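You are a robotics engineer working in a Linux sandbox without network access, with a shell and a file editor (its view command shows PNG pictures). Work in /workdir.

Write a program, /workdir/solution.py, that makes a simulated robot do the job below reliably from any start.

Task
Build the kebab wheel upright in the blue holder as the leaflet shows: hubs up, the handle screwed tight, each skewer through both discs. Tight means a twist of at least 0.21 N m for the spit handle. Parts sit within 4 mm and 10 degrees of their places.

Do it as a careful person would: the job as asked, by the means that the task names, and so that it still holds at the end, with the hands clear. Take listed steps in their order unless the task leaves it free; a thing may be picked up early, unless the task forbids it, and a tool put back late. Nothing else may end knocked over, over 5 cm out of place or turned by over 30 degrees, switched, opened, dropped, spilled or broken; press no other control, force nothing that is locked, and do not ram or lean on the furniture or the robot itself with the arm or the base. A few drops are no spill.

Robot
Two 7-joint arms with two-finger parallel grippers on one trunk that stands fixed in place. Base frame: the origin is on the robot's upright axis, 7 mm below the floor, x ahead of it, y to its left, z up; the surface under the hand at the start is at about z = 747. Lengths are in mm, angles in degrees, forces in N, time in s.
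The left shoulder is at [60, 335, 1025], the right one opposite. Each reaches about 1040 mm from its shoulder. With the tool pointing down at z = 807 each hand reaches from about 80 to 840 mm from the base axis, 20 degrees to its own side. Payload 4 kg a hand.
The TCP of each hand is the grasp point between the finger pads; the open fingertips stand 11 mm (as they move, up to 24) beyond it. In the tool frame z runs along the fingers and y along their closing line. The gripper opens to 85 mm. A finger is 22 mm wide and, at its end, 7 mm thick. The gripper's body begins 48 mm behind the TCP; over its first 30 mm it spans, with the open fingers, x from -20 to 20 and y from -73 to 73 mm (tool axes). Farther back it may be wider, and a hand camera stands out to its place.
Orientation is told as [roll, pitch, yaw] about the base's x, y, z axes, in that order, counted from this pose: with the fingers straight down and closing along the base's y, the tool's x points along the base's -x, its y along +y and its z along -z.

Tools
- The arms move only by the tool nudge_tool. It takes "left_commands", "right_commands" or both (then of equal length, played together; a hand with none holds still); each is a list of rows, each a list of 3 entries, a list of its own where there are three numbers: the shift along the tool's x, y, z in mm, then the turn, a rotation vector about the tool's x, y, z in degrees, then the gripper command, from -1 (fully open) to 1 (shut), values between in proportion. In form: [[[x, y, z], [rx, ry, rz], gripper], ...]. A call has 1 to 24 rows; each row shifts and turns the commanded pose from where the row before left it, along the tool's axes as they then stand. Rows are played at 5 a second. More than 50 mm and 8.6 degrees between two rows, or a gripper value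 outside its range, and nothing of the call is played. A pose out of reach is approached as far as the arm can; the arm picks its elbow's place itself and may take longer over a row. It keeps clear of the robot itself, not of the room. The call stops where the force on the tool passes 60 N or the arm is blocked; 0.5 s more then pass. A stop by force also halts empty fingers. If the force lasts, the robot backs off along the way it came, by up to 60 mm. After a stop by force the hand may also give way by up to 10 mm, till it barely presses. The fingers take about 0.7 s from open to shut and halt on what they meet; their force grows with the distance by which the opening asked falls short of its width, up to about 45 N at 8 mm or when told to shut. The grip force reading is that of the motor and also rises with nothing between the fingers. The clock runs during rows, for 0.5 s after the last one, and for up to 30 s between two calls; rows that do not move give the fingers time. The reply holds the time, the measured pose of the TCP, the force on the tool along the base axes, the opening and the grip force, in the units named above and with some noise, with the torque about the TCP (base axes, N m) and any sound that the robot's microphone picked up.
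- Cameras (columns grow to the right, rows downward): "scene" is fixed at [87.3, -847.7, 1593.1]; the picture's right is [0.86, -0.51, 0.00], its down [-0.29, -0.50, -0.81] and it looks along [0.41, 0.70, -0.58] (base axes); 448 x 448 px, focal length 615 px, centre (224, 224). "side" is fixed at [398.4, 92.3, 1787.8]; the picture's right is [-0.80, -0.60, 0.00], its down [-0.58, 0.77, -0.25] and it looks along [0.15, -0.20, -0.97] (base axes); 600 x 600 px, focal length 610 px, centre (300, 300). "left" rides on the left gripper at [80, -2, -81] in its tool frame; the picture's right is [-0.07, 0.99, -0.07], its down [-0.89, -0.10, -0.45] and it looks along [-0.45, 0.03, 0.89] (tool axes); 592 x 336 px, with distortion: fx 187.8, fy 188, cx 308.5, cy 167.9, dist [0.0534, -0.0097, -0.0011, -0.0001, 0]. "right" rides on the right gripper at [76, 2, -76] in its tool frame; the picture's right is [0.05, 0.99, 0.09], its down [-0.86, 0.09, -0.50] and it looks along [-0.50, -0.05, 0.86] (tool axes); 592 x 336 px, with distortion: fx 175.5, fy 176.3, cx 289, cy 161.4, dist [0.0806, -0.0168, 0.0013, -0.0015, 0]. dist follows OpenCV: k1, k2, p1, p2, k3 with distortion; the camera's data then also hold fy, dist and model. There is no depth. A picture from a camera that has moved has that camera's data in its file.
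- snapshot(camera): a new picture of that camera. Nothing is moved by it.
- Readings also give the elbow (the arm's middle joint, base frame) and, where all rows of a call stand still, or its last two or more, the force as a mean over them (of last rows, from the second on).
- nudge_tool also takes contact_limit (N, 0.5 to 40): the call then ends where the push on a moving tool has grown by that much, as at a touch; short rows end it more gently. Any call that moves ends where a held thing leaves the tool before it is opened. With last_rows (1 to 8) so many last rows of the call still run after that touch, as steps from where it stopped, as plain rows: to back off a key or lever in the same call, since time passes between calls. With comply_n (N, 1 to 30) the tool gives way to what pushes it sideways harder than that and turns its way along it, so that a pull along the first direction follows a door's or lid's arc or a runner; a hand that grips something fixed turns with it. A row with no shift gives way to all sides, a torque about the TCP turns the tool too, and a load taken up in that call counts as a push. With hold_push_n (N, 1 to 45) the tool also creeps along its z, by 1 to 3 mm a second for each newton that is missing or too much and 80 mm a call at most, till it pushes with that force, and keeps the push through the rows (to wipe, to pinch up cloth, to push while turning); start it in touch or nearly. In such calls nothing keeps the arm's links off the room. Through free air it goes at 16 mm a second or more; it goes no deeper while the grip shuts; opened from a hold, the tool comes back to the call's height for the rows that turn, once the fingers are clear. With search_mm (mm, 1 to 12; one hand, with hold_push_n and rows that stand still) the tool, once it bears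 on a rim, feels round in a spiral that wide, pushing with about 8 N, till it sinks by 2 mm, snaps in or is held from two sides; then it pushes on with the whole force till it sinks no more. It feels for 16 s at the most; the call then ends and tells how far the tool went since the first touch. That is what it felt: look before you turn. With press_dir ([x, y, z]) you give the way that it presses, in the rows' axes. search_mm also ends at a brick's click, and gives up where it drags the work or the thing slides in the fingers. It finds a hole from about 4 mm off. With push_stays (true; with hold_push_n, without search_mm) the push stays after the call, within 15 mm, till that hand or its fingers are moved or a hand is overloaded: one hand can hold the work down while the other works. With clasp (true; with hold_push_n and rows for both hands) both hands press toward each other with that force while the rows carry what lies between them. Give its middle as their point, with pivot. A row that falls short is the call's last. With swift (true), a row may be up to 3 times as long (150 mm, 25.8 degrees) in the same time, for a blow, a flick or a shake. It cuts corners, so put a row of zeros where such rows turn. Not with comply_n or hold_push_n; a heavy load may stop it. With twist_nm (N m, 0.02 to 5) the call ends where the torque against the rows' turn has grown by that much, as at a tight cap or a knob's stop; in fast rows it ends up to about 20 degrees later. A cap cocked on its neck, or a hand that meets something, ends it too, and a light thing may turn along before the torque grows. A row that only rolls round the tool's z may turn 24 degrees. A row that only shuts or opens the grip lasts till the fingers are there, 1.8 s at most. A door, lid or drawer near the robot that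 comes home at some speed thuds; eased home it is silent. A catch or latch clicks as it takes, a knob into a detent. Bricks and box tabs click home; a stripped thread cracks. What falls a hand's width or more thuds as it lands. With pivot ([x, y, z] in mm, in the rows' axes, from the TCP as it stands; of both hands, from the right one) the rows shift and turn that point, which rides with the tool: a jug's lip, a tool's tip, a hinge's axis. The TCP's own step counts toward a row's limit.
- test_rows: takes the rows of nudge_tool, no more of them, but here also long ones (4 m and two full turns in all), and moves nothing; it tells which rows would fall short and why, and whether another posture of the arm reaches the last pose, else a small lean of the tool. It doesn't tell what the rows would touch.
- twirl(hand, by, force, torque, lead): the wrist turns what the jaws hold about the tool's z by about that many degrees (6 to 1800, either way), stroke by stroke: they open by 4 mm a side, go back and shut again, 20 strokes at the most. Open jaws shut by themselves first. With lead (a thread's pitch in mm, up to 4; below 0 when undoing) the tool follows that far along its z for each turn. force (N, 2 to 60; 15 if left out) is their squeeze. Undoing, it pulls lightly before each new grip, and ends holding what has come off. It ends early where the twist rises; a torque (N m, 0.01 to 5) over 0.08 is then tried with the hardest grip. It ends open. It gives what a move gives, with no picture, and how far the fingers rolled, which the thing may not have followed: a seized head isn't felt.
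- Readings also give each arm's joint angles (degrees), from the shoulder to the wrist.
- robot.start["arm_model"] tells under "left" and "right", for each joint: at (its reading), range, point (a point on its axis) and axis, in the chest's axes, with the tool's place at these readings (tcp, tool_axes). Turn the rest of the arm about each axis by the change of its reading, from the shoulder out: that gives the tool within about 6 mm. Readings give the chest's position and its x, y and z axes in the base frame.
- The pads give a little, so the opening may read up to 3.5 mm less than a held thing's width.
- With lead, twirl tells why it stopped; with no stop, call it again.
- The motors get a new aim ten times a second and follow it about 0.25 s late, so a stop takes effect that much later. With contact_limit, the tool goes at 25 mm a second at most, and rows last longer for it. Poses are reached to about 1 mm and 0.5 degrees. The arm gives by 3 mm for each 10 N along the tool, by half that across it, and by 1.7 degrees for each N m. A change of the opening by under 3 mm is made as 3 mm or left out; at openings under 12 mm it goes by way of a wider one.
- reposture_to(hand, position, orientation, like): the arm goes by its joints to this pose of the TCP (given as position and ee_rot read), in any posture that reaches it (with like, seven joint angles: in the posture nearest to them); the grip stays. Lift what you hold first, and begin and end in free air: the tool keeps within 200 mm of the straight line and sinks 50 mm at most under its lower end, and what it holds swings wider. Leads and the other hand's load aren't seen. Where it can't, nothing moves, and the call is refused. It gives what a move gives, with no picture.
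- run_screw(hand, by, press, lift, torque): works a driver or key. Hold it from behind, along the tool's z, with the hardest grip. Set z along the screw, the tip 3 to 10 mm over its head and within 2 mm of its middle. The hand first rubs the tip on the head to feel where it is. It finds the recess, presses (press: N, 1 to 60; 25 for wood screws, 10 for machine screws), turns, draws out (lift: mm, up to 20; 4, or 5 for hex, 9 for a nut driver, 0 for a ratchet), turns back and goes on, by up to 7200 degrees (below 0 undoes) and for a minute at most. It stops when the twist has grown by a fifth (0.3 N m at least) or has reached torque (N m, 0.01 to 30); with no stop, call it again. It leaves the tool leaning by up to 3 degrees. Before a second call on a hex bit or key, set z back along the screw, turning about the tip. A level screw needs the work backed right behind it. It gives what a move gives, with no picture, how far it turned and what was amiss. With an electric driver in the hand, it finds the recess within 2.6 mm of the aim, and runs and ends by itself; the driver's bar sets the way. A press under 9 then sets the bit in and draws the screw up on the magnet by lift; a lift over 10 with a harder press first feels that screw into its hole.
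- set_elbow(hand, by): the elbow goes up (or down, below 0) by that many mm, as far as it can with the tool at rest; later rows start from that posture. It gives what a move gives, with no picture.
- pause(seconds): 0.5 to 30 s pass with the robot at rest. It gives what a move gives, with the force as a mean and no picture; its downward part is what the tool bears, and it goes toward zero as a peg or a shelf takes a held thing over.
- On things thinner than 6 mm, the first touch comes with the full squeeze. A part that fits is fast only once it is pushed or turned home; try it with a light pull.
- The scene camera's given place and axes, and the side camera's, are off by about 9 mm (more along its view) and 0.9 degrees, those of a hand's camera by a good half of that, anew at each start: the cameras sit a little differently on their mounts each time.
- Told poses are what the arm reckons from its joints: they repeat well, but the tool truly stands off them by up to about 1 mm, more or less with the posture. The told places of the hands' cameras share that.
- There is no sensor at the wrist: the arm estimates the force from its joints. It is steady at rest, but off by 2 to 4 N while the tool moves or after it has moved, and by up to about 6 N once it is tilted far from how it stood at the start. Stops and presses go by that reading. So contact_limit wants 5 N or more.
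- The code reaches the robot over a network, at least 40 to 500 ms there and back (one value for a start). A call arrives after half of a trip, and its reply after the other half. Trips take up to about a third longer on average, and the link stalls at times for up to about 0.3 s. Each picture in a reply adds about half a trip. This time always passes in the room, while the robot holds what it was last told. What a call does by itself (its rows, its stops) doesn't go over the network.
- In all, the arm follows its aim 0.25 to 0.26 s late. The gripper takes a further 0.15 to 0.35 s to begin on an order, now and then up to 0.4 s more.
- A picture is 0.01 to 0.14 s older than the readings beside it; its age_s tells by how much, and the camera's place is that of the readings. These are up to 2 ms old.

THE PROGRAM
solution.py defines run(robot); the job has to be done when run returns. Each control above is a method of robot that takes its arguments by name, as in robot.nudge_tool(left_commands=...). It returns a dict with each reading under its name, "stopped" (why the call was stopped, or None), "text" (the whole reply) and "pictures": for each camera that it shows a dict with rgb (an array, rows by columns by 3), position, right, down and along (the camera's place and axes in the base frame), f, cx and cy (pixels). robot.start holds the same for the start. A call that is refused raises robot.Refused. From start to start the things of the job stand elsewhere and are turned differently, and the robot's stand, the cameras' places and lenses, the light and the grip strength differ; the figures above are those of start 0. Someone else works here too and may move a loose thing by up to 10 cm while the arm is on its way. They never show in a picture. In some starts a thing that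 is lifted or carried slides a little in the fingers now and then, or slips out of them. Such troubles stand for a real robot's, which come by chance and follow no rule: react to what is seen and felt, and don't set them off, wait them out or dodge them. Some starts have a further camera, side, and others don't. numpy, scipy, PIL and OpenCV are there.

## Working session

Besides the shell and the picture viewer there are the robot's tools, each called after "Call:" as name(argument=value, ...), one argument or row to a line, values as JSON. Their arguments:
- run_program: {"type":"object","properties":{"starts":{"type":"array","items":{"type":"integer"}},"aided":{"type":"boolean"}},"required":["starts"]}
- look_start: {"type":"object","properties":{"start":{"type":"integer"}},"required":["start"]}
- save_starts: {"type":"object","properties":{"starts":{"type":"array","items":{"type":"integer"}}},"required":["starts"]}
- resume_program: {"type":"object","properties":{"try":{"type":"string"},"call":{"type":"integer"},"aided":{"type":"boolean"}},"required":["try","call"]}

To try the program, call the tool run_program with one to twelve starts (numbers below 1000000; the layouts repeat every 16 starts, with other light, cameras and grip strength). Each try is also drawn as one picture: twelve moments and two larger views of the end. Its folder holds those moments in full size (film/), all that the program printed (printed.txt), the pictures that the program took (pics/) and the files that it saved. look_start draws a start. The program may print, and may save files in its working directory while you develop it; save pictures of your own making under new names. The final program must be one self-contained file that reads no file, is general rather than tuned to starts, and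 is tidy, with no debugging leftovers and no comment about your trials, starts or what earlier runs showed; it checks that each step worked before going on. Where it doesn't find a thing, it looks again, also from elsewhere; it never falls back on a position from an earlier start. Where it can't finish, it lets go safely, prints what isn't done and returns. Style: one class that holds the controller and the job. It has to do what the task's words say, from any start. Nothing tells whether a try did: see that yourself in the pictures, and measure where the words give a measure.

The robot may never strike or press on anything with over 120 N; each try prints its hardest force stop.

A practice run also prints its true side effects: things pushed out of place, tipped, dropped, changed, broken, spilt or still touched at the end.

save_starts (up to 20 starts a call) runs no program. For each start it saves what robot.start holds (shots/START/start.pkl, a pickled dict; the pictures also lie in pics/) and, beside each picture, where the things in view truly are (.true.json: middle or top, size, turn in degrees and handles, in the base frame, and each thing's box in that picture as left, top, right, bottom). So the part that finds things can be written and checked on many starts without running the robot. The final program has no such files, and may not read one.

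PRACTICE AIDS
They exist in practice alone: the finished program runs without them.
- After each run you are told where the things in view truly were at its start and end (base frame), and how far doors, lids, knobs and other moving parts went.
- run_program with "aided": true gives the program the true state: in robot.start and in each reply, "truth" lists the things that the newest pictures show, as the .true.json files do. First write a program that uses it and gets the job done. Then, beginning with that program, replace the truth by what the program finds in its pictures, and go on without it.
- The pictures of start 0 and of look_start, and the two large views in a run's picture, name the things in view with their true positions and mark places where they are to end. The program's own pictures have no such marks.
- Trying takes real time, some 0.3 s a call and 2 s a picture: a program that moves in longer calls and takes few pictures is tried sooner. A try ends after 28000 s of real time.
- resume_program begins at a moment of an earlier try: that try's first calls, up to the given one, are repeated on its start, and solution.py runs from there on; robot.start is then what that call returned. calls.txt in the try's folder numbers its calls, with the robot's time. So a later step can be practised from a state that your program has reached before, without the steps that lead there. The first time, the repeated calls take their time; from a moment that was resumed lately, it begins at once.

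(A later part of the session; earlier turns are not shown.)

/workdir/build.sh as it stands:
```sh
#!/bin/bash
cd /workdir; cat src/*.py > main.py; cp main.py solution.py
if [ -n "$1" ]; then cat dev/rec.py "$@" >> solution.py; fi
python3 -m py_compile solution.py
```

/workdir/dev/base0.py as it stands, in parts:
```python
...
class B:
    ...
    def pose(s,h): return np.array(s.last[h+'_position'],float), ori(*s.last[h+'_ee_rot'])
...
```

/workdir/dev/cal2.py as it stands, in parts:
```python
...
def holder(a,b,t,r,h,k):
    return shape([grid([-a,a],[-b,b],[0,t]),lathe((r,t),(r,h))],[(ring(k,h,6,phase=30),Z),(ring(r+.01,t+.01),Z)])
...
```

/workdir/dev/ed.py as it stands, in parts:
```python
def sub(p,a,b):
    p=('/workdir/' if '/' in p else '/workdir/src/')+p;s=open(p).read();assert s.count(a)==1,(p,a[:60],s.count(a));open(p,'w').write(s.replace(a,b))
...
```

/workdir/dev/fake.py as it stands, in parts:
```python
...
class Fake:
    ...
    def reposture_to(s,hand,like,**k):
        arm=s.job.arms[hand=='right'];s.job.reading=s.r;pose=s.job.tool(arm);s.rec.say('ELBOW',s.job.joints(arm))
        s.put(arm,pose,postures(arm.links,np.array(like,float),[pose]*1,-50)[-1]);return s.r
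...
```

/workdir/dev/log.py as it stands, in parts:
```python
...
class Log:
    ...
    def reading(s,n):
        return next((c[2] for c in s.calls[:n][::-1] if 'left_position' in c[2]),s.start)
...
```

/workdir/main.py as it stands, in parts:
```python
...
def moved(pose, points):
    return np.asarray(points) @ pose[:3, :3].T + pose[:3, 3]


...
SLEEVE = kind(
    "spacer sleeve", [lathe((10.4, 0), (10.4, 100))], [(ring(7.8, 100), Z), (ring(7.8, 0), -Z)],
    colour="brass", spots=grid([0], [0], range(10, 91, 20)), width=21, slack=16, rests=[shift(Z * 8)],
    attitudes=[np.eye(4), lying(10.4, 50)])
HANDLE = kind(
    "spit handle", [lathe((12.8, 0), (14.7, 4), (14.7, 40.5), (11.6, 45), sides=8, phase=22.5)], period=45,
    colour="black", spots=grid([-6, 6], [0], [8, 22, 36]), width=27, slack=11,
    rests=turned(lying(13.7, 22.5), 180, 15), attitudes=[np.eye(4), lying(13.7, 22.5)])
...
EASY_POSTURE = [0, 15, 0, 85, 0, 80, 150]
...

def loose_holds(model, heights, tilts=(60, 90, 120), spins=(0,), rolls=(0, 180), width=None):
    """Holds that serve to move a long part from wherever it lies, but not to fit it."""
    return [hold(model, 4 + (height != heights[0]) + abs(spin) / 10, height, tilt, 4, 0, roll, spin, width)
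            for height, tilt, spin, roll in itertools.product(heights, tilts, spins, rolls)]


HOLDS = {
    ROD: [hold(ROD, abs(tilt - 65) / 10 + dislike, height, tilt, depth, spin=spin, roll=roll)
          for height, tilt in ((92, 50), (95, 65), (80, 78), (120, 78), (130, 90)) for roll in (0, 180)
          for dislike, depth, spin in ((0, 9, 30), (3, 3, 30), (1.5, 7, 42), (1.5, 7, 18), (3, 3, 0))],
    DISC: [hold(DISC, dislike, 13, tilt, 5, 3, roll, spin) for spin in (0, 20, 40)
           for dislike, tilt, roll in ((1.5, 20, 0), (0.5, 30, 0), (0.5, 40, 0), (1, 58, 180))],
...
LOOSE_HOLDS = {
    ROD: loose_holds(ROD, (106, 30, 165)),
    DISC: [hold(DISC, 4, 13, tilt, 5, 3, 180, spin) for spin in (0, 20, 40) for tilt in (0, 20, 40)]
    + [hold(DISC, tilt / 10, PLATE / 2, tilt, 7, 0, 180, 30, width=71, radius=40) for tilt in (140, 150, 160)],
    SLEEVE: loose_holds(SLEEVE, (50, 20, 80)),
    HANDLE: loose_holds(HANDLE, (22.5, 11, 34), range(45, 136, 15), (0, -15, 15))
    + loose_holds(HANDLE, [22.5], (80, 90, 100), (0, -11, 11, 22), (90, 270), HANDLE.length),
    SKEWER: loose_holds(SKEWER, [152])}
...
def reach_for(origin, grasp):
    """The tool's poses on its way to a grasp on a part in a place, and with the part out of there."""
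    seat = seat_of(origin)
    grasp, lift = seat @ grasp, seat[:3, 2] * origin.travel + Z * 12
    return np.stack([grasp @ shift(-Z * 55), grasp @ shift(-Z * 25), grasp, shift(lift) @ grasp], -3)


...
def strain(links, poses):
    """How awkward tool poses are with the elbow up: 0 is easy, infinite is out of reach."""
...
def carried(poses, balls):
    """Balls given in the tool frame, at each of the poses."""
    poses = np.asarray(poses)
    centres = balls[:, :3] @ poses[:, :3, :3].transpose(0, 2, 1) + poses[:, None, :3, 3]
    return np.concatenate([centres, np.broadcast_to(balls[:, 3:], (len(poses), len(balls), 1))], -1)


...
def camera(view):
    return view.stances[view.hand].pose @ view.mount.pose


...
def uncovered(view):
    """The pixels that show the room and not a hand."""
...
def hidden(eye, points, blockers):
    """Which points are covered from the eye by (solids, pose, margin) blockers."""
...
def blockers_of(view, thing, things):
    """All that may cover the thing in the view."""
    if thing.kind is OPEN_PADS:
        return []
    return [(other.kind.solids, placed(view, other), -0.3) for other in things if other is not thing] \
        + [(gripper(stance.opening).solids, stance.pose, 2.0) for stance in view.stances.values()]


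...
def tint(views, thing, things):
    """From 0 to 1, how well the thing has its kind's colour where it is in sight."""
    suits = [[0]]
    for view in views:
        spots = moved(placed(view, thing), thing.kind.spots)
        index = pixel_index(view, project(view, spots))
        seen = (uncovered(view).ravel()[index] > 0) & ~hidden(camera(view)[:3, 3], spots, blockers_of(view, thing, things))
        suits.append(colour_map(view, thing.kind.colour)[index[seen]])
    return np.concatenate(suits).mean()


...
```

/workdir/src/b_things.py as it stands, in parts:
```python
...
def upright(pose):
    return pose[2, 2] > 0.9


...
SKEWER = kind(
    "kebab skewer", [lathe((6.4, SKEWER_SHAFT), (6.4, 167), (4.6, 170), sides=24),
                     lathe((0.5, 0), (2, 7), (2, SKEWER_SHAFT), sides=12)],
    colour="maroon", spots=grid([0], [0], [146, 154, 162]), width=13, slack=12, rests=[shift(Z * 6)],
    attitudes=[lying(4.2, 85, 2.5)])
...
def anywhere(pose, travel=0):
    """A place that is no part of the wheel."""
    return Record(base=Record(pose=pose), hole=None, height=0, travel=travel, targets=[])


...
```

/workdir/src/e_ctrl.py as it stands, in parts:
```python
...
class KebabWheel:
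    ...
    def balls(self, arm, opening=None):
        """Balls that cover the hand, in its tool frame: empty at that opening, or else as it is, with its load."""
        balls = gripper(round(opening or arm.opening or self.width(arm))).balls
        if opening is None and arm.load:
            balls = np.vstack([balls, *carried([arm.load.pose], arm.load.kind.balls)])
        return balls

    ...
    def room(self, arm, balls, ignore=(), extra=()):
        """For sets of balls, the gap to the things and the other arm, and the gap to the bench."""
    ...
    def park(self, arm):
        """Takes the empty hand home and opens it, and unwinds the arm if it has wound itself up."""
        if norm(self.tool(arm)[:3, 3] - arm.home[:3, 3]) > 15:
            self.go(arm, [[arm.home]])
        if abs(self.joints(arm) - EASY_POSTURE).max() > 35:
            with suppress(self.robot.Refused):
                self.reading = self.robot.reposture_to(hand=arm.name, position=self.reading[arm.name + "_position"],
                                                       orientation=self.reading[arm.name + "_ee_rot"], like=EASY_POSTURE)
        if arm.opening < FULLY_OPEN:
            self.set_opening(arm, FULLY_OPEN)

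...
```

```bash
cd /workdir; cat dev/h_chaos.py dev/h_x.py dev/ch.sh dev/rec.py dev/h_full.py; cat env.sh; ls; ls runs | tail -20
```

```text
def chaos(rec, job, plan, rng):
    go = job.go
    def go2(arm, chains, costs=(0,), most=25):
        part = arm.load
        if part is None or not plan.get(part.kind.name): return go(arm, chains, costs, most)
        i = job.parts.index(part)
        if part.kind is SKEWER and rng.random() > 0.5: return go(arm, chains, costs, most)
        if i == 1 and plan[part.kind.name] <= 2: return go(arm, chains, costs, most)
        plan[part.kind.name] -= 1
        follow = job.follow
        def cut(arm, path, **k):
            del job.follow
            n = int(min(len(path), rng.integers(3, 25)))
            grip = arm.opening
            poses = [job.tool(arm), *path[:n]]
            steps = [inv(a) @ b for a, b in zip(poses, poses[1:])]
            rows = [[s[:3, 3].round(3).tolist(), turn_of(s).round(4).tolist(), 1.0] for s in steps]
            for r in rows[-3:]: r[2] = 1 - 2 * (part.width + 5) / 85
            job.reading = job.robot.nudge_tool(**{arm.name + '_commands': rows})
            rec.say('CHAOS drop', n, 'of', len(path), tell(rec, job, part))
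            job.play(arm, [], rest=3)
            rec.say('CHAOS: still held')
            follow(arm, glide(job.tool(arm), path[n - 1]) + path[n:])
        job.follow = cut
        try: return go(arm, chains, costs, most)
        finally: vars(job).pop('follow', None)
    job.go = go2
def run(robot):
    rec, job = instrument(robot)
    rng = np.random.default_rng(int(abs(robot.start['left_position'][0]) * 10))
    chaos(rec, job, dict(PLAN), rng)
    todo = job.to_do
    job.to_do = lambda: {} if job.parts and STOP(job) else todo()
    try: job.build()
    except Exception: print(traceback.format_exc()[-600:])
    finally: rec.save()
PLAN = {'spit rod': 1, 'spacer sleeve': 2}
STOP = lambda job: job.sleeve.place
for r in /workdir/runs/$1_*; do echo == $(basename $r); awk '/CHAOS|TROUBLE/{if($1!=n)print; n=$1} /> confirm/{c=1} c&&/weigh/{getline; print; c=0}' $r/diag.txt | grep -v "slipped out" | sed 's/  */ /g; s/ yaw [-0-9.]*//; s/tyaw.*//; /CHAOS/s/ERR.*//' | cut -c1-120; done


# ======== DEV ONLY
import pickle, time, traceback, sys, io, base64, zlib
np.set_printoptions(suppress=True, precision=2, linewidth=200)
class Rec:
    def __init__(s, robot):
        s.r = robot; s.start = robot.start; s.Refused = robot.Refused; s.n = 0; s.calls = []; s.lines = []; s.states = {}
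        s.truth = robot.start.get('truth') or []; s.t0 = time.time(); s.t = 0; s.depth = 0; s.prev = None
    def say(s, *a):
        s.lines.append(f'{s.n:4d} {s.t:5.0f} ' + ' ' * s.depth + ' '.join(str(round(float(x), 2) if isinstance(x, (float, np.floating)) else x) for x in a))
    def __getattr__(s, name):
        def call(**kw):
            r = getattr(s.r, name)(**kw); s.n += 1; s.t = r.get('t', s.t)
            if name == 'snapshot':
                new = r.get('truth') or []
                s.truth = new + [t for t in s.truth if t not in new] * (s.prev == 'snapshot')
            s.prev = name
            keep = {k: v for k, v in r.items() if k != 'truth' or name == 'snapshot'}
            keep['pictures'] = {c: {k: v for k, v in p.items() if k != 'rgb'} for c, p in r.get('pictures', {}).items()}
            s.calls.append((name, kw, keep))
            odd = [l.split('; the commanded')[0][:260] for l in r['text'].split('\n') if l and not l.startswith(('t:', 'left_', 'right_', 'chest', 'left joints', 'right joints'))]
            if odd and name != 'snapshot': s.say('!', name, odd)
            return r
        return call
    def save(s, **extra):
        s.states[s.n] = dump(s.job)
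        pickle.dump(dict(start=s.start, calls=s.calls, states=s.states, **extra), open('log.pkl', 'wb'))
        open('diag.txt', 'w').write('\n'.join(s.lines) + '\n')
        print('real s', round(time.time() - s.t0), 'cpu', round(time.process_time()), 'MB', __import__('resource').getrusage(0).ru_maxrss // 1000)
def true_of(rec, job, thing):
    pose = job.tool(job.arms[thing.hand == 'right']) @ thing.pose if thing.hand else thing.pose
    c = moved(pose, Z * thing.kind.length / 2)
    same = [t for t in rec.truth if t['name'] == thing.kind.name]
    return pose, c, min(same, key=lambda t: norm(c - t['centre'])) if same else None
def tell(rec, job, thing):
    pose, c, t = true_of(rec, job, thing)
    s = f'{thing.kind.name.split()[-1]}{"*" if thing.hand else ""} {(c - job.holder.pose[:3, 3]).round(1)} tilt {angle_between(pose[:3, 2], Z):.1f} yaw {wrap(heading(pose[:, 0]) - heading(job.holder.pose[:, 0]), thing.kind.period or 1):.1f}'
    if t: s += f' ERR {(c - t["centre"]).round(1)} ttilt {t["tilt"]} tyaw {wrap(t["yaw"] - heading(job.holder.pose[:, 0]), thing.kind.period or 1):.0f}'
    return s
def stance(job, arm):
    p = job.tool(arm); z = p[:3, 2]
    return f'{arm.name} {(p[:3, 3] - job.holder.pose[:3, 3]).round(0)} az {heading(-z):.0f} tilt {angle_between(-z, Z):.0f} cam {heading(p[:, 0]):.0f} w {job.width(arm)} F {job.reading[arm.name + "_ft_force"]}'
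def wrap_method(rec, job, name, after=None):
    if not hasattr(job, name): return
    f = getattr(job, name)
    def g(*a, **k):
        if not after: rec.states.setdefault(rec.n, dump(job)); rec.say('>', name, *[x.kind.name for x in a if hasattr(x, 'kind')]); rec.depth += 1
        try: r = f(*a, **k)
        except Trouble as e: rec.say('TROUBLE in', name, e); raise
        finally: rec.depth -= not after
        try:
            if after: rec.say(name, *after(r, *a, **k))
        except Exception as e: rec.say(name, 'log error', e)
        return r
    setattr(job, name, g)
KINDS = {v.name: v for v in list(globals().values()) if isinstance(v, Record) and hasattr(v, 'tangents')}
def dump(job):
    class P(pickle.Pickler):
        def persistent_id(s, o):
            if o is Record: return 'Record', 0
            if isinstance(o, Record) and hasattr(o, 'tangents'): return 'kind', o.name
            if isinstance(o, Record) and hasattr(o, 'rgb'): return 'view', o.n
    f = io.BytesIO(); d = {k: v for k, v in vars(job).items() if k != 'robot' and not callable(v)}
    d['reading'] = {k: v for k, v in d['reading'].items() if k not in ('pictures', 'truth')}
    P(f).dump(d); return f.getvalue()
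def restore(blob, robot, view=lambda n: None):
    class U(pickle.Unpickler):
        def persistent_load(s, p): return Record if p[0] == 'Record' else KINDS[p[1]] if p[0] == 'kind' else view(p[1])
    job = KebabWheel.__new__(KebabWheel); vars(job).update(U(io.BytesIO(blob)).load()); job.robot = robot
    for t in {*job.things, *getattr(job, 'parts', []), job}: t.views = [v for v in getattr(t, 'views', []) if v]
    return job
def instrument(robot, state=None):
    rec = Rec(robot)
    job = restore(zlib.decompress(base64.b64decode(state)), rec) if state else KebabWheel(rec)
    if state: job.reading = rec.pause(seconds=0.5)
    look = job.look; rec.job = job
    def look2(*arms):
        rec.states[rec.n] = dump(job)
        views = look(*arms)
        for i, v in enumerate(views): v.n = rec.n - len(views) + 1 + i
        return views
    job.look = look2
    for n in 'survey find_bore fit_rod shift_aside install put insert screw_handle fit_skewer refind confirm inspect stand_back'.split(): wrap_method(rec, job, n)
    W = lambda n, f: wrap_method(rec, job, n, f)
    W('approach', lambda r, p, g: ([r.cost, stance(job, r.arm), 'phi', round(angle_between(-r.pose[:3, 2], Z))] if r else []))
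    W('measure', lambda r, part, views: [r, tell(rec, job, part)] if views else [])
    W('watch', lambda r, *a, **k: [stance(job, r)])
    W('take', lambda r, p, g, pl: [job.width(g.arm), job.reading[g.arm.name + '_grip_force']])
    W('grip_handle', lambda r, arm, g: [r, job.width(arm), job.reading[arm.name + '_grip_force']])
    W('torque', lambda r, arm: [r, job.width(arm)])
    W('tighten', lambda r, arm, *a: [r, *a])
    def weighed(r, views, part, poses): return [f'\n                {c:.2f} ' + tell(rec, job, Record(kind=part.kind, pose=p, hand=None)) for c, p in r]
    W('weigh', weighed)
    W('lower', lambda r, arm, *a, **k: [r, stance(job, arm)])
    W('sight', lambda r, arm, targets, *a, **k: [f'\n                {agreement(r, t, job.things):.2f} ' + tell(rec, job, t) for t in [arm.load] * bool(arm.load) + list(targets)])
    return rec, job
def run(robot):
    rec, job = instrument(robot)
    try: job.build()
    except Exception: print(traceback.format_exc()[-600:])
    finally: rec.save()
export OMP_NUM_THREADS=1 OPENBLAS_NUM_THREADS=1
__pycache__
build.sh
dev
env.sh
main.py
p
pics
runs
shots
solution.py
src
src_ctx3
src_ctx4
src_ctx5
start0
view
020_start21
020_start27
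020_start29
020_start30
020_start31
020_start35
021_start0
021_start12
021_start2
021_start27
021_start4
021_start9
022_start27
023_start2
024_start1
024_start13
024_start15
024_start3
024_start6
024_start8
```

```bash
cd /workdir; . ./env.sh; cp -r src src_ctx6; cat > /tmp/e.py <<'E'
exec(open('/workdir/dev/ed.py').read())
sub('c_arm.py','def loose_holds(model, heights, tilts=(60, 90, 120), spins=(0,), rolls=(0, 180), width=None):','def loose_holds(model, heights, spins=(0,), tilts=range(45, 136, 15), rolls=(0, 180), width=None):')
sub('c_arm.py','''loose_holds(HANDLE, (22.5, 11, 34), range(45, 136, 15), (0, -15, 15))
    + loose_holds(HANDLE, [22.5], (80, 90, 100), (0, -11, 11, 22), (90, 270), HANDLE.length),''','''loose_holds(HANDLE, (22.5, 11, 34), (0, -15, 15))
    + loose_holds(HANDLE, [22.5], (0, -11, 11, 22), (80, 90, 100), (90, 270), HANDLE.length),''')
sub('c_arm.py','SLEEVE: loose_holds(SLEEVE, (50, 20, 80)),','SLEEVE: loose_holds(SLEEVE, (50, 15, 85), (0, -15, 15)),')
sub('d_vision.py','''        seen = (uncovered(view).ravel()[index] > 0) & ~hidden(camera(view)[:3, 3], spots, blockers_of(view, thing, things))
''','''        covered = hidden(camera(view)[:3, 3], spots, blockers_of(view, thing, things))
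        seen = (uncovered(view).ravel()[index] > 0) & ~covered
''')
sub('e_ctrl.py','''                self.reading = self.robot.reposture_to(hand=arm.name, position=self.reading[arm.name + "_position"],
                                                       orientation=self.reading[arm.name + "_ee_rot"], like=EASY_POSTURE)
''','''                self.reading = self.robot.reposture_to(
                    hand=arm.name, position=self.reading[arm.name + "_position"],
                    orientation=self.reading[arm.name + "_ee_rot"], like=EASY_POSTURE)
''')
E
python3 /tmp/e.py; cat > dev/h_x.py <<'E'
PLAN = {'kebab skewer': 2}
STOP = lambda job: False
E
./build.sh dev/h_x.py dev/h_chaos.py; awk 'length>120' main.py; cat dev/tf.py dev/par.sh
```

```text
exec(open('/workdir/dev/fake.py').read())
import time
for k in map(int,sys.argv[1].split(',')):
    f=Fake(k%100,1-2*(k//100));job=f.job;t=time.time()
    try:
        job.build()
        print(k,round(time.time()-t),'sim',round(f.r['t']),'aside',sum('> shift_aside' in l for l in f.rec.lines),'elbow',sum('ELBOW' in l for l in f.rec.lines),'strokes',sum('grip_handle' in l for l in f.rec.lines))
    except Exception: print(k,traceback.format_exc()[-350:])
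    open(f'/tmp/f{k}.txt','w').write('\n'.join(l for l in f.rec.lines if 'sight' not in l and 'insert' not in l))
#!/bin/bash
# par.sh script "list1" "list2" [args]
. /workdir/env.sh; s=$1; a=$2; b=$3; shift 3
python3 $s $a "$@" > /tmp/a.txt 2>&1 & python3 $s $b "$@" > /tmp/b.txt 2>&1; wait; cat /tmp/a.txt /tmp/b.txt
```

Call:
run_program(
  starts=[0,2,5,7,10,11],
  aided=true,
)

```text
start 0: the program ran to its end; ended at 1773 s after 660 calls; force stops 0; side effects: none; picture: runs/025_start0/film.png
truly, at the start (base frame, mm): spit rod middle [707.0, -84.0, 772.0], turned -1.0 degrees; skewer disc middle [414.0, 43.0, 757.0], turned 84.0 degrees; skewer disc middle [618.0, 257.0, 757.0], turned -114.0 degrees; spacer sleeve middle [714.0, 87.0, 805.0], turned -91.0 degrees; kebab skewer middle [527.0, -125.0, 838.0], turned -91.0 degrees; kebab skewer middle [577.0, -126.0, 838.0], turned -91.0 degrees; kebab skewer middle [528.0, -170.0, 838.0], turned -91.0 degrees; kebab skewer middle [578.0, -171.0, 838.0], turned -91.0 degrees; kebab skewer middle [527.0, -218.0, 838.0], turned -91.0 degrees; kebab skewer middle [577.0, -218.0, 838.0], turned -91.0 degrees; spit handle middle [766.0, 14.0, 761.0], turned -58.0 degrees; gas valve middle [483.0, -364.0, 779.0], turned -38.0 degrees; gas valve middle [615.0, -348.0, 779.0], turned -100.0 degrees; gas valve middle [471.0, -430.0, 779.0], turned -58.0 degrees
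truly, at the end (base frame, mm): spit rod middle [568.0, 23.0, 863.0], turned 149.0 degrees; skewer disc middle [568.0, 23.0, 825.0], turned 149.0 degrees; skewer disc middle [568.0, 23.0, 944.0], turned -90.0 degrees; spacer sleeve middle [569.0, 23.0, 884.0], turned -90.0 degrees; kebab skewer middle [608.0, -2.0, 886.0], turned -1.0 degrees; kebab skewer middle [568.0, 68.0, 886.0], turned 33.0 degrees; kebab skewer middle [608.0, 47.0, 886.0], turned -126.0 degrees; kebab skewer middle [529.0, 1.0, 886.0], turned -30.0 degrees; kebab skewer middle [569.0, -22.0, 886.0], turned -5.0 degrees; kebab skewer middle [529.0, 46.0, 886.0], turned -150.0 degrees; spit handle middle [568.0, 23.0, 976.0], turned 110.0 degrees; gas valve middle [483.0, -364.0, 779.0], turned -38.0 degrees; gas valve middle [471.0, -430.0, 779.0], turned -58.0 degrees; gas valve middle [562.0, -468.0, 779.0], turned -60.0 degrees; gas valve middle [615.0, -348.0, 779.0], turned -100.0 degrees; igniter cell middle [710.0, -358.0, 776.0], turned -91.0 degrees
Setback: the kebab skewer slipped out of the fingers
Setback: the kebab skewer slipped out of the fingers
Setback: the kebab skewer slipped out of the fingers
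The wheel is built; its handle took 0.39 N m.
real s 2099 cpu 307 MB 505

start 2: the program ran to its end; ended at 1021 s after 432 calls; force stops 0; side effects: none; picture: runs/025_start2/film.png
truly, at the start (base frame, mm): spit rod middle [814.0, -134.0, 768.0], turned -4.0 degrees; skewer disc middle [554.0, 80.0, 753.0], turned -164.0 degrees; skewer disc middle [687.0, 265.0, 753.0], turned -51.0 degrees; spacer sleeve middle [830.0, 36.0, 801.0], turned -94.0 degrees; kebab skewer middle [633.0, -166.0, 834.0], turned -93.0 degrees; kebab skewer middle [683.0, -169.0, 834.0], turned -93.0 degrees; kebab skewer middle [631.0, -211.0, 834.0], turned -93.0 degrees; kebab skewer middle [680.0, -214.0, 834.0], turned -93.0 degrees; kebab skewer middle [628.0, -258.0, 834.0], turned -93.0 degrees; kebab skewer middle [678.0, -261.0, 834.0], turned -94.0 degrees; spit handle middle [586.0, -105.0, 757.0], turned 166.0 degrees; gas valve middle [626.0, -394.0, 775.0], turned -65.0 degrees
truly, at the end (base frame, mm): spit rod middle [681.0, -20.0, 859.0], turned 24.0 degrees; skewer disc middle [681.0, -20.0, 821.0], turned -156.0 degrees; skewer disc middle [681.0, -20.0, 940.0], turned -157.0 degrees; spacer sleeve middle [682.0, -20.0, 880.0], turned -114.0 degrees; kebab skewer middle [795.0, 119.0, 748.0], turned -32.0 degrees; kebab skewer middle [683.0, -169.0, 834.0], turned -93.0 degrees; kebab skewer middle [631.0, -211.0, 834.0], turned -93.0 degrees; kebab skewer middle [680.0, -214.0, 834.0], turned -93.0 degrees; kebab skewer middle [628.0, -258.0, 834.0], turned -93.0 degrees; kebab skewer middle [678.0, -261.0, 834.0], turned -94.0 degrees; spit handle middle [681.0, -20.0, 972.0], turned 64.0 degrees; gas valve middle [626.0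, -394.0, 775.0], turned -65.0 degrees; gas valve middle [621.0, -516.0, 775.0], turned -102.0 degrees; gas valve middle [702.0, -518.0, 775.0], turned -103.0 degrees; gas valve middle [749.0, -392.0, 775.0], turned -41.0 degrees; igniter module middle [757.0, -481.0, 780.0], turned -97.0 degrees
Setback: the kebab skewer slipped out of the fingers
Setback: no hand can take the kebab skewer
Setback: no hand can take the kebab skewer
Setback: no hand can take the kebab skewer
Setback: no hand can take the kebab skewer
Setback: no hand can take the kebab skewer
Setback: no hand can take the kebab skewer
Setback: no hand can take the kebab skewer
Setback: no hand can take the kebab skewer
Not done: thread 6 of the skewers; check the wheel
real s 1376 cpu 195 MB 488

start 5: the program ran to its end; ended at 2400 s after 773 calls; force stops 0; side effects: none; picture: runs/025_start5/film.png
truly, at the start (base frame, mm): spit rod middle [764.0, -60.0, 762.0], turned -3.0 degrees; skewer disc middle [494.0, 138.0, 747.0], turned 164.0 degrees; skewer disc middle [783.0, 244.0, 747.0], turned 168.0 degrees; spacer sleeve middle [777.0, 111.0, 796.0], turned -93.0 degrees; kebab skewer middle [583.0, -94.0, 829.0], turned -93.0 degrees; kebab skewer middle [633.0, -96.0, 829.0], turned -93.0 degrees; kebab skewer middle [581.0, -139.0, 829.0], turned -93.0 degrees; kebab skewer middle [631.0, -141.0, 829.0], turned -93.0 degrees; kebab skewer middle [579.0, -186.0, 829.0], turned -93.0 degrees; kebab skewer middle [629.0, -188.0, 829.0], turned -93.0 degrees; spit handle middle [670.0, -23.0, 752.0], turned 157.0 degrees; gas valve middle [514.0, -330.0, 770.0], turned -111.0 degrees; gas valve middle [644.0, -309.0, 770.0], turned -121.0 degrees; gas valve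 middle [535.0, -461.0, 770.0], turned -103.0 degrees; gas valve middle [646.0, -423.0, 770.0], turned -71.0 degrees; igniter cell middle [756.0, -334.0, 767.0], turned -93.0 degrees
truly, at the end (base frame, mm): spit rod middle [629.0, 53.0, 854.0], turned 24.0 degrees; skewer disc middle [629.0, 53.0, 815.0], turned -157.0 degrees; skewer disc middle [629.0, 53.0, 934.0], turned 144.0 degrees; spacer sleeve middle [629.0, 52.0, 875.0], turned -114.0 degrees; kebab skewer middle [605.0, -123.0, 858.0], turned -72.0 degrees; kebab skewer middle [633.0, -96.0, 829.0], turned -93.0 degrees; kebab skewer middle [581.0, -139.0, 829.0], turned -93.0 degrees; kebab skewer middle [632.0, -143.0, 829.0], turned -93.0 degrees; kebab skewer middle [579.0, -186.0, 829.0], turned -93.0 degrees; kebab skewer middle [629.0, -188.0, 829.0], turned -93.0 degrees; spit handle middle [629.0, 53.0, 966.0], turned 62.0 degrees; gas valve middle [514.0, -330.0, 770.0], turned -111.0 degrees; gas valve middle [535.0, -461.0, 770.0], turned -103.0 degrees; gas valve middle [646.0, -423.0, 770.0], turned -71.0 degrees; gas valve middle [644.0, -309.0, 770.0], turned -121.0 degrees; igniter cell middle [756.0, -334.0, 767.0], turned -93.0 degrees
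Setback: the kebab skewer slipped out of the fingers
Setback: the kebab skewer slipped out of the fingers
Setback: the kebab skewer is not to be found
Setback: the kebab skewer is not to be found
Setback: no hand can take the kebab skewer
Setback: no hand can take the kebab skewer
Setback: no hand can take the kebab skewer
Setback: no hand can take the kebab skewer
Setback: no hand can take the kebab skewer
Not done: thread 6 of the skewers; check the wheel
real s 2570 cpu 618 MB 835

start 7: the program ran to its end; ended at 1532 s after 546 calls; force stops 0; side effects: none; picture: runs/025_start7/film.png
truly, at the start (base frame, mm): spit rod middle [739.0, -39.0, 768.0], turned 4.0 degrees; skewer disc middle [501.0, 184.0, 753.0], turned -124.0 degrees; skewer disc middle [711.0, 283.0, 753.0], turned 69.0 degrees; spacer sleeve middle [732.0, 132.0, 801.0], turned -86.0 degrees; kebab skewer middle [563.0, -94.0, 834.0], turned -86.0 degrees; kebab skewer middle [613.0, -90.0, 834.0], turned -86.0 degrees; kebab skewer middle [567.0, -139.0, 834.0], turned -86.0 degrees; kebab skewer middle [617.0, -135.0, 834.0], turned -86.0 degrees; kebab skewer middle [570.0, -186.0, 834.0], turned -86.0 degrees; kebab skewer middle [620.0, -182.0, 834.0], turned -86.0 degrees; spit handle middle [641.0, 144.0, 757.0], turned -32.0 degrees; gas valve middle [562.0, -375.0, 775.0], turned -87.0 degrees; gas valve middle [656.0, -295.0, 775.0], turned -93.0 degrees; gas valve middle [605.0, -430.0, 775.0], turned -132.0 degrees
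truly, at the end (base frame, mm): spit rod middle [592.0, 58.0, 859.0], turned 32.0 degrees; skewer disc middle [592.0, 58.0, 821.0], turned -88.0 degrees; skewer disc middle [592.0, 58.0, 940.0], turned 32.0 degrees; spacer sleeve middle [593.0, 57.0, 880.0], turned -97.0 degrees; kebab skewer middle [632.0, 81.0, 882.0], turned -120.0 degrees; kebab skewer middle [592.0, 103.0, 882.0], turned -89.0 degrees; kebab skewer middle [569.0, 10.0, 816.0], turned -48.0 degrees; kebab skewer middle [617.0, -135.0, 834.0], turned -86.0 degrees; kebab skewer middle [633.0, 37.0, 882.0], turned -60.0 degrees; kebab skewer middle [594.0, 12.0, 882.0], turned -105.0 degrees; spit handle middle [592.0, 58.0, 972.0], turned 119.0 degrees; gas valve middle [562.0, -375.0, 775.0], turned -87.0 degrees; gas valve middle [605.0, -430.0, 775.0], turned -132.0 degrees; gas valve middle [656.0, -295.0, 775.0], turned -93.0 degrees; gas valve middle [700.0, -386.0, 775.0], turned -73.0 degrees; igniter cell middle [763.0, -312.0, 773.0], turned -86.0 degrees
Setback: the spit handle slipped out of the fingers
Setback: the kebab skewer slipped out of the fingers
Setback: no hand can take the kebab skewer
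Setback: no hand can take the kebab skewer
Setback: no hand can take the kebab skewer
Setback: no hand can take the kebab skewer
Setback: no hand can take the kebab skewer
Setback: no hand can take the kebab skewer
Setback: no hand can take the kebab skewer
Setback: no hand can take the kebab skewer
Not done: thread 2 of the skewers; check the wheel
real s 1759 cpu 272 MB 511

start 10: the program ran to its end; ended at 999 s after 389 calls; force stops 0; side effects: none; picture: runs/025_start10/film.png
truly, at the start (base frame, mm): spit rod middle [784.0, 1.0, 773.0], turned 4.0 degrees; skewer disc middle [647.0, 296.0, 758.0], turned 127.0 degrees; skewer disc middle [514.0, 96.0, 758.0], turned 95.0 degrees; spacer sleeve middle [776.0, 172.0, 806.0], turned -86.0 degrees; kebab skewer middle [608.0, -56.0, 839.0], turned -86.0 degrees; kebab skewer middle [658.0, -52.0, 839.0], turned -86.0 degrees; kebab skewer middle [612.0, -101.0, 839.0], turned -86.0 degrees; kebab skewer middle [662.0, -97.0, 839.0], turned -86.0 degrees; kebab skewer middle [616.0, -148.0, 839.0], turned -86.0 degrees; kebab skewer middle [666.0, -144.0, 839.0], turned -86.0 degrees; spit handle middle [741.0, -185.0, 762.0], turned 46.0 degrees; gas valve middle [620.0, -341.0, 780.0], turned -107.0 degrees; gas valve middle [615.0, -390.0, 780.0], turned -64.0 degrees; gas valve middle [686.0, -262.0, 780.0], turned -130.0 degrees; gas valve middle [723.0, -395.0, 780.0], turned -90.0 degrees
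truly, at the end (base frame, mm): spit rod middle [636.0, 96.0, 864.0], turned 31.0 degrees; skewer disc middle [636.0, 96.0, 945.0], turned 151.0 degrees; skewer disc middle [636.0, 96.0, 826.0], turned 91.0 degrees; spacer sleeve middle [637.0, 95.0, 885.0], turned -85.0 degrees; kebab skewer middle [698.0, -29.0, 790.0], turned -77.0 degrees; kebab skewer middle [658.0, -52.0, 839.0], turned -86.0 degrees; kebab skewer middle [612.0, -101.0, 839.0], turned -86.0 degrees; kebab skewer middle [662.0, -97.0, 839.0], turned -86.0 degrees; kebab skewer middle [616.0, -148.0, 839.0], turned -86.0 degrees; kebab skewer middle [666.0, -144.0, 839.0], turned -86.0 degrees; spit handle middle [636.0, 96.0, 977.0], turned -158.0 degrees; gas valve middle [615.0, -390.0, 780.0], turned -64.0 degrees; gas valve middle [620.0, -341.0, 780.0], turned -107.0 degrees; gas valve middle [686.0, -262.0, 780.0], turned -130.0 degrees; gas valve middle [723.0, -395.0, 780.0], turned -90.0 degrees; igniter module middle [801.0, -370.0, 785.0], turned -49.0 degrees
Setback: the kebab skewer slipped out of the fingers
Setback: no hand can take the kebab skewer
Setback: no hand can take the kebab skewer
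Setback: no hand can take the kebab skewer
Setback: no hand can take the kebab skewer
Setback: no hand can take the kebab skewer
Setback: no hand can take the kebab skewer
Setback: no hand can take the kebab skewer
Setback: no hand can take the kebab skewer
Not done: thread 6 of the skewers; check the wheel
real s 1370 cpu 205 MB 470

start 11: the program ran to its end; ended at 1023 s after 387 calls; force stops 0; side effects: none; picture: runs/025_start11/film.png
truly, at the start (base frame, mm): spit rod middle [754.0, -24.0, 761.0], turned 5.0 degrees; skewer disc middle [521.0, 178.0, 746.0], turned -21.0 degrees; skewer disc middle [599.0, 362.0, 746.0], turned 9.0 degrees; spacer sleeve middle [744.0, 146.0, 795.0], turned -85.0 degrees; kebab skewer middle [579.0, -83.0, 828.0], turned -85.0 degrees; kebab skewer middle [628.0, -78.0, 828.0], turned -85.0 degrees; kebab skewer middle [583.0, -128.0, 828.0], turned -85.0 degrees; kebab skewer middle [633.0, -123.0, 828.0], turned -85.0 degrees; kebab skewer middle [587.0, -175.0, 828.0], turned -85.0 degrees; kebab skewer middle [637.0, -170.0, 828.0], turned -85.0 degrees; spit handle middle [488.0, -21.0, 751.0], turned 172.0 degrees; gas valve middle [552.0, -363.0, 769.0], turned -85.0 degrees
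truly, at the end (base frame, mm): spit rod middle [605.0, 69.0, 853.0], turned 33.0 degrees; skewer disc middle [605.0, 69.0, 814.0], turned 153.0 degrees; skewer disc middle [605.0, 69.0, 933.0], turned -147.0 degrees; spacer sleeve middle [606.0, 69.0, 874.0], turned -127.0 degrees; kebab skewer middle [633.0, 16.0, 807.0], turned -18.0 degrees; kebab skewer middle [628.0, -78.0, 828.0], turned -85.0 degrees; kebab skewer middle [583.0, -128.0, 828.0], turned -85.0 degrees; kebab skewer middle [633.0, -123.0, 828.0], turned -85.0 degrees; kebab skewer middle [647.0, 47.0, 876.0], turned -60.0 degrees; kebab skewer middle [637.0, -170.0, 828.0], turned -85.0 degrees; spit handle middle [605.0, 69.0, 965.0], turned 81.0 degrees; gas valve middle [552.0, -363.0, 769.0], turned -85.0 degrees; gas valve middle [652.0, -424.0, 769.0], turned -107.0 degrees; gas valve middle [681.0, -367.0, 769.0], turned -97.0 degrees; gas valve middle [707.0, -305.0, 769.0], turned -76.0 degrees; igniter module middle [766.0, -359.0, 774.0], turned -76.0 degrees
Setback: the kebab skewer slipped out of the fingers
Setback: no hand can take the kebab skewer
Setback: no hand can take the kebab skewer
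Setback: no hand can take the kebab skewer
Setback: no hand can take the kebab skewer
Setback: no hand can take the kebab skewer
Setback: no hand can take the kebab skewer
Setback: no hand can take the kebab skewer
Setback: no hand can take the kebab skewer
Not done: thread 5 of the skewers; check the wheel
real s 1376 cpu 233 MB 495
```

```bash
cd /workdir; for r in runs/0{0[3-9],1*,20}_*; do n=$(grep -c "skewer" $r/printed.txt 2>/dev/null); f=$(grep -c "> fit_skewer" $r/diag.txt 2>/dev/null); [ "$f" != "0" -a -n "$f" ] && echo $(basename $r) fits $f $(grep "Setback" $r/printed.txt | sed 's/Setback: the //' | sort | uniq -c | tr -s ' ' | tr '\n' ';' | cut -c1-200); done; dev/ch.sh 025 | grep -v "no hand can"; cat dev/slides.py
```

```text
016_start0 fits 6 2 kebab skewer is not seen in its place; 1 spit handle slipped out of the fingers;
016_start1 fits 6 1 kebab skewer is not seen in its place; 3 right hand has no free way; 3 spit handle is no longer where it was; 1 spit handle is not seen in its place;
016_start10 fits 6 1 skewer disc is no longer where it was; 1 skewer disc slipped out of the fingers;
016_start2 fits 6
016_start4 fits 6 1 skewer disc doesn't go into its place; 2 skewer disc slipped out of the fingers;
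016_start8 fits 6
019_start10 fits 6 1 spit handle slipped out of the fingers;
019_start12 fits 6
019_start6 fits 6 3 left hand has no free way;
019_start7 fits 6 2 right hand fell short of its way; 1 spit handle slipped out of the fingers;
019_start8 fits 6
019_start9 fits 6 1 left hand has no free way; 1 spit handle slipped out of the fingers;
020_start21 fits 6 1 skewer disc is no longer where it was;
020_start29 fits 6
020_start30 fits 6
020_start31 fits 6
020_start35 fits 6 2 skewer disc slipped out of the fingers; 1 spit handle is no longer where it was;
== 025_start0
 357 884 CHAOS drop 21 of 87 skewer* [-201.7 -131.5 287.6] tilt 52.4 
 0.37 skewer [-155.2 -208.9 4.1] tilt 87.8 ERR [ 0.7 0.4 -0.7] ttilt 88 
 457 1174 CHAOS drop 16 of 16 skewer* [ 2.2 46. 299.1] tilt 0.4 
 0.39 skewer [ 9.5 139.5 5.9] tilt 87.5 ERR [1.4 0.8 1.1] ttilt 88 
 0.46 skewer [ 36.4 182.8 4.9] tilt 87.9 ERR [0.3 1.2 0.1] ttilt 88 
== 025_start10
 355 871 CHAOS drop 3 of 17 skewer* [ -27.2 -151. 242.3] tilt 1.1 
 0.63 skewer [ 62.2 -123.8 41.3] tilt 112.0 ERR [ 0.5 0.5 -0.3] ttilt 112 
== 025_start11
 352 887 CHAOS drop 10 of 16 skewer* [ 1.7 -75. 354.4] tilt 1.2 
 0.54 skewer [ 28.1 -53. 69.8] tilt 82.1 ERR [-0.2 0.8 -0.3] ttilt 82 
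== 025_start2
 398 898 CHAOS drop 13 of 16 skewer* [ 24.8 -2.7 356.6] tilt 0.6 
 0.50 skewer [112.3 138.4 3.7] tilt 88.3 ERR [-1.8 0.1 0.3] ttilt 88 
== 025_start5
 345 819 CHAOS drop 4 of 16 skewer* [ -45.4 -145.9 273.6] tilt 1.1 
 0.57 skewer [ -45. -148.3 91.4] tilt 1.7 ERR [0.1 0.1 0.7] ttilt 2 
 384 951 CHAOS drop 8 of 17 skewer* [ -35.1 -121.8 358.4] tilt 2.0 
 -0.02 skewer [ -48.3 -145.2 104.4] tilt 2.9 ERR [-24.2 31.2 -15.3] ttilt 27 
 0.17 skewer [ 62.8 -155.4 108. ] tilt 141.3 ERR [58.9 -6.1 17.3] ttilt 1 
 0.06 skewer [ 19.9 -56.4 138.4] tilt 139.8 ERR [16. 93. 47.7] ttilt 1 
 0.24 skewer [ 12.9 -224.5 239.5] tilt 152.8 ERR [ 37.1 -48.1 119.8] ttilt 27 
 0.20 skewer [-344.1 55.2 6.5] tilt 87.5 ERR [-296. 247.6 -84.2] ttilt 1 
 0.04 skewer [ -45.3 -144.7 107.3] tilt 4.8 ERR [-21.2 31.6 -12.4] ttilt 27 
 0.22 skewer [ 14.9 -223. 239.3] tilt 152.9 ERR [ 39. -46.6 119.6] ttilt 27 
 0.19 skewer [ -23.8 -624.8 7.6] tilt 88.0 ERR [ -23.7 -383.4 -83.1] ttilt 1 
 0.12 skewer [ -10.8 -592.1 60.8] tilt 125.3 ERR [ -10.7 -350.7 -29.9] ttilt 1 
 519 1463 TROUBLE in refind the kebab skewer is not to be found
 0.19 skewer [ 49.2 -594. 33.4] tilt 71.0 ERR [ 49.3 -352.6 -57.3] ttilt 1 
 0.16 skewer [ -13.3 -585.3 28.8] tilt 70.8 ERR [ -13.2 -343.9 -61.9] ttilt 1 
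 0.12 skewer [ -42.9 -153.3 101.7] tilt 0.9 ERR [-18.8 23.1 -18. ] ttilt 27 
 -0.02 skewer [ -44.7 -145.7 105.8] tilt 2.6 ERR [-20.6 30.7 -13.9] ttilt 27 
 0.06 skewer [ 20.8 -583.9 6.5] tilt 87.5 ERR [ 21. -342.5 -84.2] ttilt 1 
 0.11 skewer [ -51.6 -561. 6.5] tilt 87.5 ERR [ -1.5 -321.6 -84.2] ttilt 1 
 0.21 skewer [ 15.1 -223.9 240.5] tilt 152.3 ERR [ 39.2 -47.5 120.8] ttilt 27 
 0.09 skewer [ 9.2 -572.3 87.6] tilt 132.8 ERR [ 9.3 -331. -3.1] ttilt 1 
 0.09 skewer [ -7.6 -588.8 6.5] tilt 87.5 ERR [ -7.5 -347.4 -84.2] ttilt 1 
 655 1956 TROUBLE in refind the kebab skewer is not to be found
 0.16 skewer [ -90.5 -742.9 6.4] tilt 87.5 ERR [ -40.4 -503.5 -84.2] ttilt 1 
 0.11 skewer [ 35.8 -579.1 68.1] tilt 106.8 ERR [ 35.9 -337.8 -22.6] ttilt 1 
 0.03 skewer [ -40.5 -153.1 98.7] tilt 0.6 ERR [-16.4 23.3 -21. ] ttilt 27 
 0.21 skewer [ 1.4 -148.4 115.8] tilt 22.7 ERR [-2.4 1. 25.1] ttilt 1 
 0.06 skewer [ 68.5 -585.7 6.5] tilt 87.5 ERR [ 68.6 -344.3 -84.2] ttilt 1 
 0.10 skewer [ 13.2 -599.3 6.4] tilt 87.5 ERR [ 13.3 -357.9 -84.3] ttilt 1 
 0.33 skewer [ 13.4 -225.7 237. ] tilt 151.4 ERR [ 37.5 -49.3 117.3] ttilt 27 
== 025_start7
 0.39 handle [190.3 238.8 13.8] tilt 88.2 ERR [-0.1 -0.3 0.3] ttilt 90 
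 513 1401 CHAOS drop 9 of 9 skewer* [-39.5 -24.3 300.4] tilt 0.2 
 0.52 skewer [-22.5 -47.5 72.4] tilt 84.4 ERR [ 1.1 0.3 -0.1] ttilt 84 
exec(open('/workdir/dev/log.py').read())
for run in sys.argv[1:]:
    try: L=Log(run)
    except Exception: continue
    prev=None;out=[]
    for n in sorted(L.states):
        try: job=L.job(n)
        except Exception: break
        held=[a.load for a in job.arms if a.load]
        if not held: prev=None;continue
        h=held[0]
        if prev is not None and prev.kind is h.kind:
            d=moved(h.pose@inv(prev.pose),h.pinch)-h.pinch;r=turn_of(h.pose@inv(prev.pose))
            down=job.tool(job.arms[h.hand=='right'])[2,:3]*-1
            if norm(d)>2.5 or abs(r[1])>6: out.append(f'{n} {h.kind.name.split()[-1]} d{d.round(1)} ry {r[1]:.0f}')
        prev=h
    for i,(name,kw,r) in enumerate(L.calls):
        if 'left the tool' in (r.get('stopped') or ''): 
            h='left' if 'left_commands' in kw else 'right'
            out.append(f'{i+1} DROP {r["stopped"][:18]} z {r[h+"_position"][2]:.0f} prev z {L.reading(i)[h+"_position"][2]:.0f}')
    print(run,*out,sep=' | ')
```

```bash
cd /workdir; cat dev/log.py; ls runs/025_start2 runs/025_start2/film
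```

```text
"""offline access to runs in the new format: L=Log('006_start1'); job=L.job(n); views=L.views(job,n) (pictures right after call n)"""
exec(open('/workdir/dev/off.py').read()); exec(open('/workdir/dev/rec.py').read())
class Log:
    def __init__(s,run):
        s.dir=f'/workdir/runs/{run}';s.log=pickle.load(open(s.dir+'/log.pkl','rb'));s.calls=s.log['calls'];s.start=s.log['start'];s.states=s.log.get('states',{})
        s.shots=[i+1 for i,c in enumerate(s.calls) if c[0]=='snapshot']
        files=sorted(glob.glob(s.dir+'/pics/*.png'),key=lambda f:int(f.split('/')[-1].split('_')[0]));s.files=dict(zip(s.shots,files[len(files)-len(s.shots):]))
    def reading(s,n):
        return next((c[2] for c in s.calls[:n][::-1] if 'left_position' in c[2]),s.start)
    def pic(s,n):
        (cam,p),=s.calls[n-1][2]['pictures'].items();assert cam in s.files[n]
        return cam,dict(p,rgb=cv2.imread(s.files[n])[...,::-1].copy())
    def view(s,job,n,st=None):
        r=job.reading;job.reading=s.reading(n)
        st=st or {a.name:Record(pose=job.tool(a),opening=round(job.width(a)),hand=None) for a in job.arms};job.reading=r
        cam,p=s.pic(n);v=view_of(p,job.arms[cam=='right'],st);v.n=n;v.truth=s.calls[n-1][2].get('truth');return v
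    def views(s,job,n):
        out=[]
        while n+1 in s.files and len(out)<2: n+=1;out.append(s.view(job,n,out[0].stances if out else None))
        return out
    def job(s,n,views=False):
        job=restore(s.states[n],None,lambda n:n)
        cache={}
        for t in {*job.things,*getattr(job,'parts',[]),job}: t.views=[cache.get(k) or cache.setdefault(k,s.view(job,k)) for k in t.views] if views else []
        return job
class Replay:
    class Refused(Exception): pass
    def __init__(s,L): s.L=L;s.start=L.start;s.k=0
    def __getattr__(s,name):
        def call(**kw):
            c=s.L.calls[s.k];s.k+=1;assert c[0]==name,(s.k,name,c[0]);r=dict(c[2])
            if name=='snapshot': cam,p=s.L.pic(s.k);r['pictures']={cam:p}
            return r
        return call
runs/025_start2:
calls.txt
diag.txt
film
film.png
log.pkl
pics
printed.txt
solution.py

runs/025_start2/film:
00_0s.png
01_33s.png
02_109s.png
03_142s.png
04_180s.png
05_232s.png
06_327s.png
07_406s.png
08_506s.png
09_629s.png
10_863s.png
11_1021s.png
```

```bash
cd /workdir; . ./env.sh; python3 dev/slides.py $(ls runs | grep -E "^(016|019|020|025)_") 2>&1 | cut -c1-420; grep -n "slipped" runs/025_start0/diag.txt | head; 
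```

```text
016_start0 | 128 rod d[-0.   0.3 -3.7] ry 1 | 132 rod d[-0.6 -0.5  3.2] ry 3 | 40 DROP stopped in row 5 ( z 826 prev z 790
016_start1
016_start10 | 516 skewer d[ 1.5 -0.3  3.2] ry -0 | 69 DROP stopped in row 11  z 1029 prev z 829
016_start2 | 103 sleeve d[ 1.  -0.2  2.3] ry -0
016_start4 | 141 disc d[ 0.2 -0.  -1.1] ry -10 | 226 disc d[ 1.3 -0.1  2.3] ry 0 | 73 DROP stopped in row 8 ( z 983 prev z 825 | 242 DROP stopped in row 14  z 932 prev z 1001
016_start8 | 615 skewer d[6.1 0.6 5.8] ry -26 | 626 skewer d[  0.6  -0.5 -12.7] ry 7 | 630 skewer d[-6.   0.5  9.8] ry 13 | 665 skewer d[1.2 0.5 2.5] ry 0
019_start10 | 469 skewer d[ 7.6 -0.1 16.7] ry -0 | 41 DROP stopped in row 4 ( z 808 prev z 892
019_start12
019_start6 | 77 rod d[ 0.6 -0.1 -2.6] ry -0 | 105 rod d[-1.2 -0.1  2.4] ry 1
019_start7 | 156 DROP stopped in row 7 ( z 950 prev z 952
019_start8
019_start9 | 42 DROP stopped in row 5 ( z 900 prev z 802
020_start21 | 44 handle d[-3.2 -0.2  3.5] ry -9
020_start27 | 269 disc d[ 0.7 -0.  -2.5] ry -22 | 483 DROP stopped in row 24  z 1052 prev z 1005 | 636 DROP stopped in row 10  z 1007 prev z 800 | 768 DROP stopped in row 5 ( z 828 prev z 790
020_start29
020_start30 | 105 sleeve d[ 9.5 -0.3  6.8] ry -0
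020_start31
020_start35 | 133 sleeve d[18.8  0.3 17. ] ry 1 | 585 skewer d[-1.7  0.7  1.9] ry -1 | 157 DROP stopped in row 6 ( z 979 prev z 830 | 197 DROP stopped in row 4 ( z 826 prev z 789
025_start0 | 47 handle d[-2.1  0.1  4. ] ry -10 | 496 DROP stopped in row 11  z 968 prev z 827
025_start10 | 81 rod d[-1.4 -0.9  3.5] ry 2
025_start11
025_start2
025_start5
025_start7 | 157 DROP stopped in row 15  z 962 prev z 827
217: 358   885    TROUBLE in put the kebab skewer slipped out of the fingers
218: 358   885   TROUBLE in install the kebab skewer slipped out of the fingers
219: 358   885  TROUBLE in fit_skewer the kebab skewer slipped out of the fingers
282: 458  1176    TROUBLE in put the kebab skewer slipped out of the fingers
283: 458  1176   TROUBLE in install the kebab skewer slipped out of the fingers
284: 458  1176  TROUBLE in fit_skewer the kebab skewer slipped out of the fingers
302: 496  1301    TROUBLE in put the kebab skewer slipped out of the fingers
303: 496  1301   TROUBLE in install the kebab skewer slipped out of the fingers
304: 496  1301  TROUBLE in fit_skewer the kebab skewer slipped out of the fingers
```

```bash
cd /workdir; . ./env.sh; cat > dev/t17.py <<'E'
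"""why no grasp"""
exec(open('/workdir/dev/log.py').read())
for run in sys.argv[1].split(','):
    L=Log(run);lines=open(L.dir+'/diag.txt').read().split('\n')
    n=[int(l.split()[0]) for l in lines if 'no hand can take' in l][0]
    job=L.job(max(k for k in L.states if k<=n));job.setbacks=0
    part=[s for s in job.skewers if not upright(s.pose)][0]
    h=job.holder.pose[:3,3]
    print(run,n,'tip',(part.pose[:3,3]-h).round(),'top',(moved(part.pose,Z*170)-h).round(),'bench',round(job.bench-h[2],1),'holder',h.round())
    for arm in job.arms:
        out=[]
        for way in HOLDS[SKEWER]+LOOSE_HOLDS[SKEWER]:
            chains=reach_for(anywhere(part.pose,0),way.poses);balls=job.balls(arm,way.width+SKEWER.slack)
            st=strain(arm.links,chains).max(1)
            g,b=job.room(arm,carried(chains.reshape(-1,4,4),balls),ignore=[part]);g=g.reshape(-1,4).min(1);b=b.reshape(-1,4).min(1)
            out+=list(zip(st,g,b))
        out=np.array(out);ok=np.isfinite(out[:,0])
        print('  ',arm.name,'reach',ok.sum(),'+bench',(ok&(out[:,2]>1)).sum(),'+gap',(ok&(out[:,1]>1)).sum(),'gap+bench',((out[:,1]>1)&(out[:,2]>1)).sum(),'all',(ok&(out[:,1]>1)&(out[:,2]>1)).sum(), 'best', out[ok][np.argmax(out[ok][:,1:].min(1))].round(1) if ok.any() else None)
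E
./build.sh; python3 dev/t17.py 025_start2,025_start7,025_start10,025_start11; python3 - <<'E'
import cv2,numpy as np,glob
ims=[]
for s in (2,5,7,10,11):
    fs=sorted(glob.glob(f'/workdir/runs/025_start{s}/pics/*.png'),key=lambda f:int(f.split('/')[-1].split('_')[0]))
    ims.append(cv2.imread(fs[-1]))
ims.append(np.zeros_like(ims[0]))
cv2.imwrite('/workdir/view/a.png',np.vstack([np.hstack(ims[i:i+2]) for i in (0,2,4)]))
E
```

```text
025_start2 432 tip [157. 211.   1.] top [68. 66.  6.] bench 0.5 holder [681. -19. 745.]
   left reach 173 +bench 0 +gap 74 gap+bench 0 all 0 best [ 0.1 -1.1 -3.1]
   right reach 162 +bench 0 +gap 12 gap+bench 0 all 0 best [ 3.1  1.7 -7.4]
025_start7 546 tip [ -84. -106.   64.] top [39. 11. 81.] bench 0.6 holder [593.  58. 743.]
   left reach 156 +bench 139 +gap 0 gap+bench 0 all 0 best [ 3.  -2.2 36.5]
   right reach 102 +bench 88 +gap 0 gap+bench 0 all 0 best [ 2.1 -2.1 18.4]
025_start10 389 tip [ -14. -145.   73.] top [ 138. -103.    9.] bench 0.3 holder [636.  95. 748.]
   left reach 83 +bench 12 +gap 1 gap+bench 7 all 1 best [1.  4.1 7.3]
   right reach 70 +bench 12 +gap 1 gap+bench 7 all 1 best [1.3 1.1 5.4]
025_start11 387 tip [   5. -134.   58.] top [51. 28. 81.] bench 0.2 holder [605.  70. 737.]
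   left reach 181 +bench 153 +gap 3 gap+bench 17 all 1 best [ 2.1  1.2 65.3]
   right reach 107 +bench 92 +gap 0 gap+bench 17 all 0 best [ 0.5 -0.5 54.1]
```

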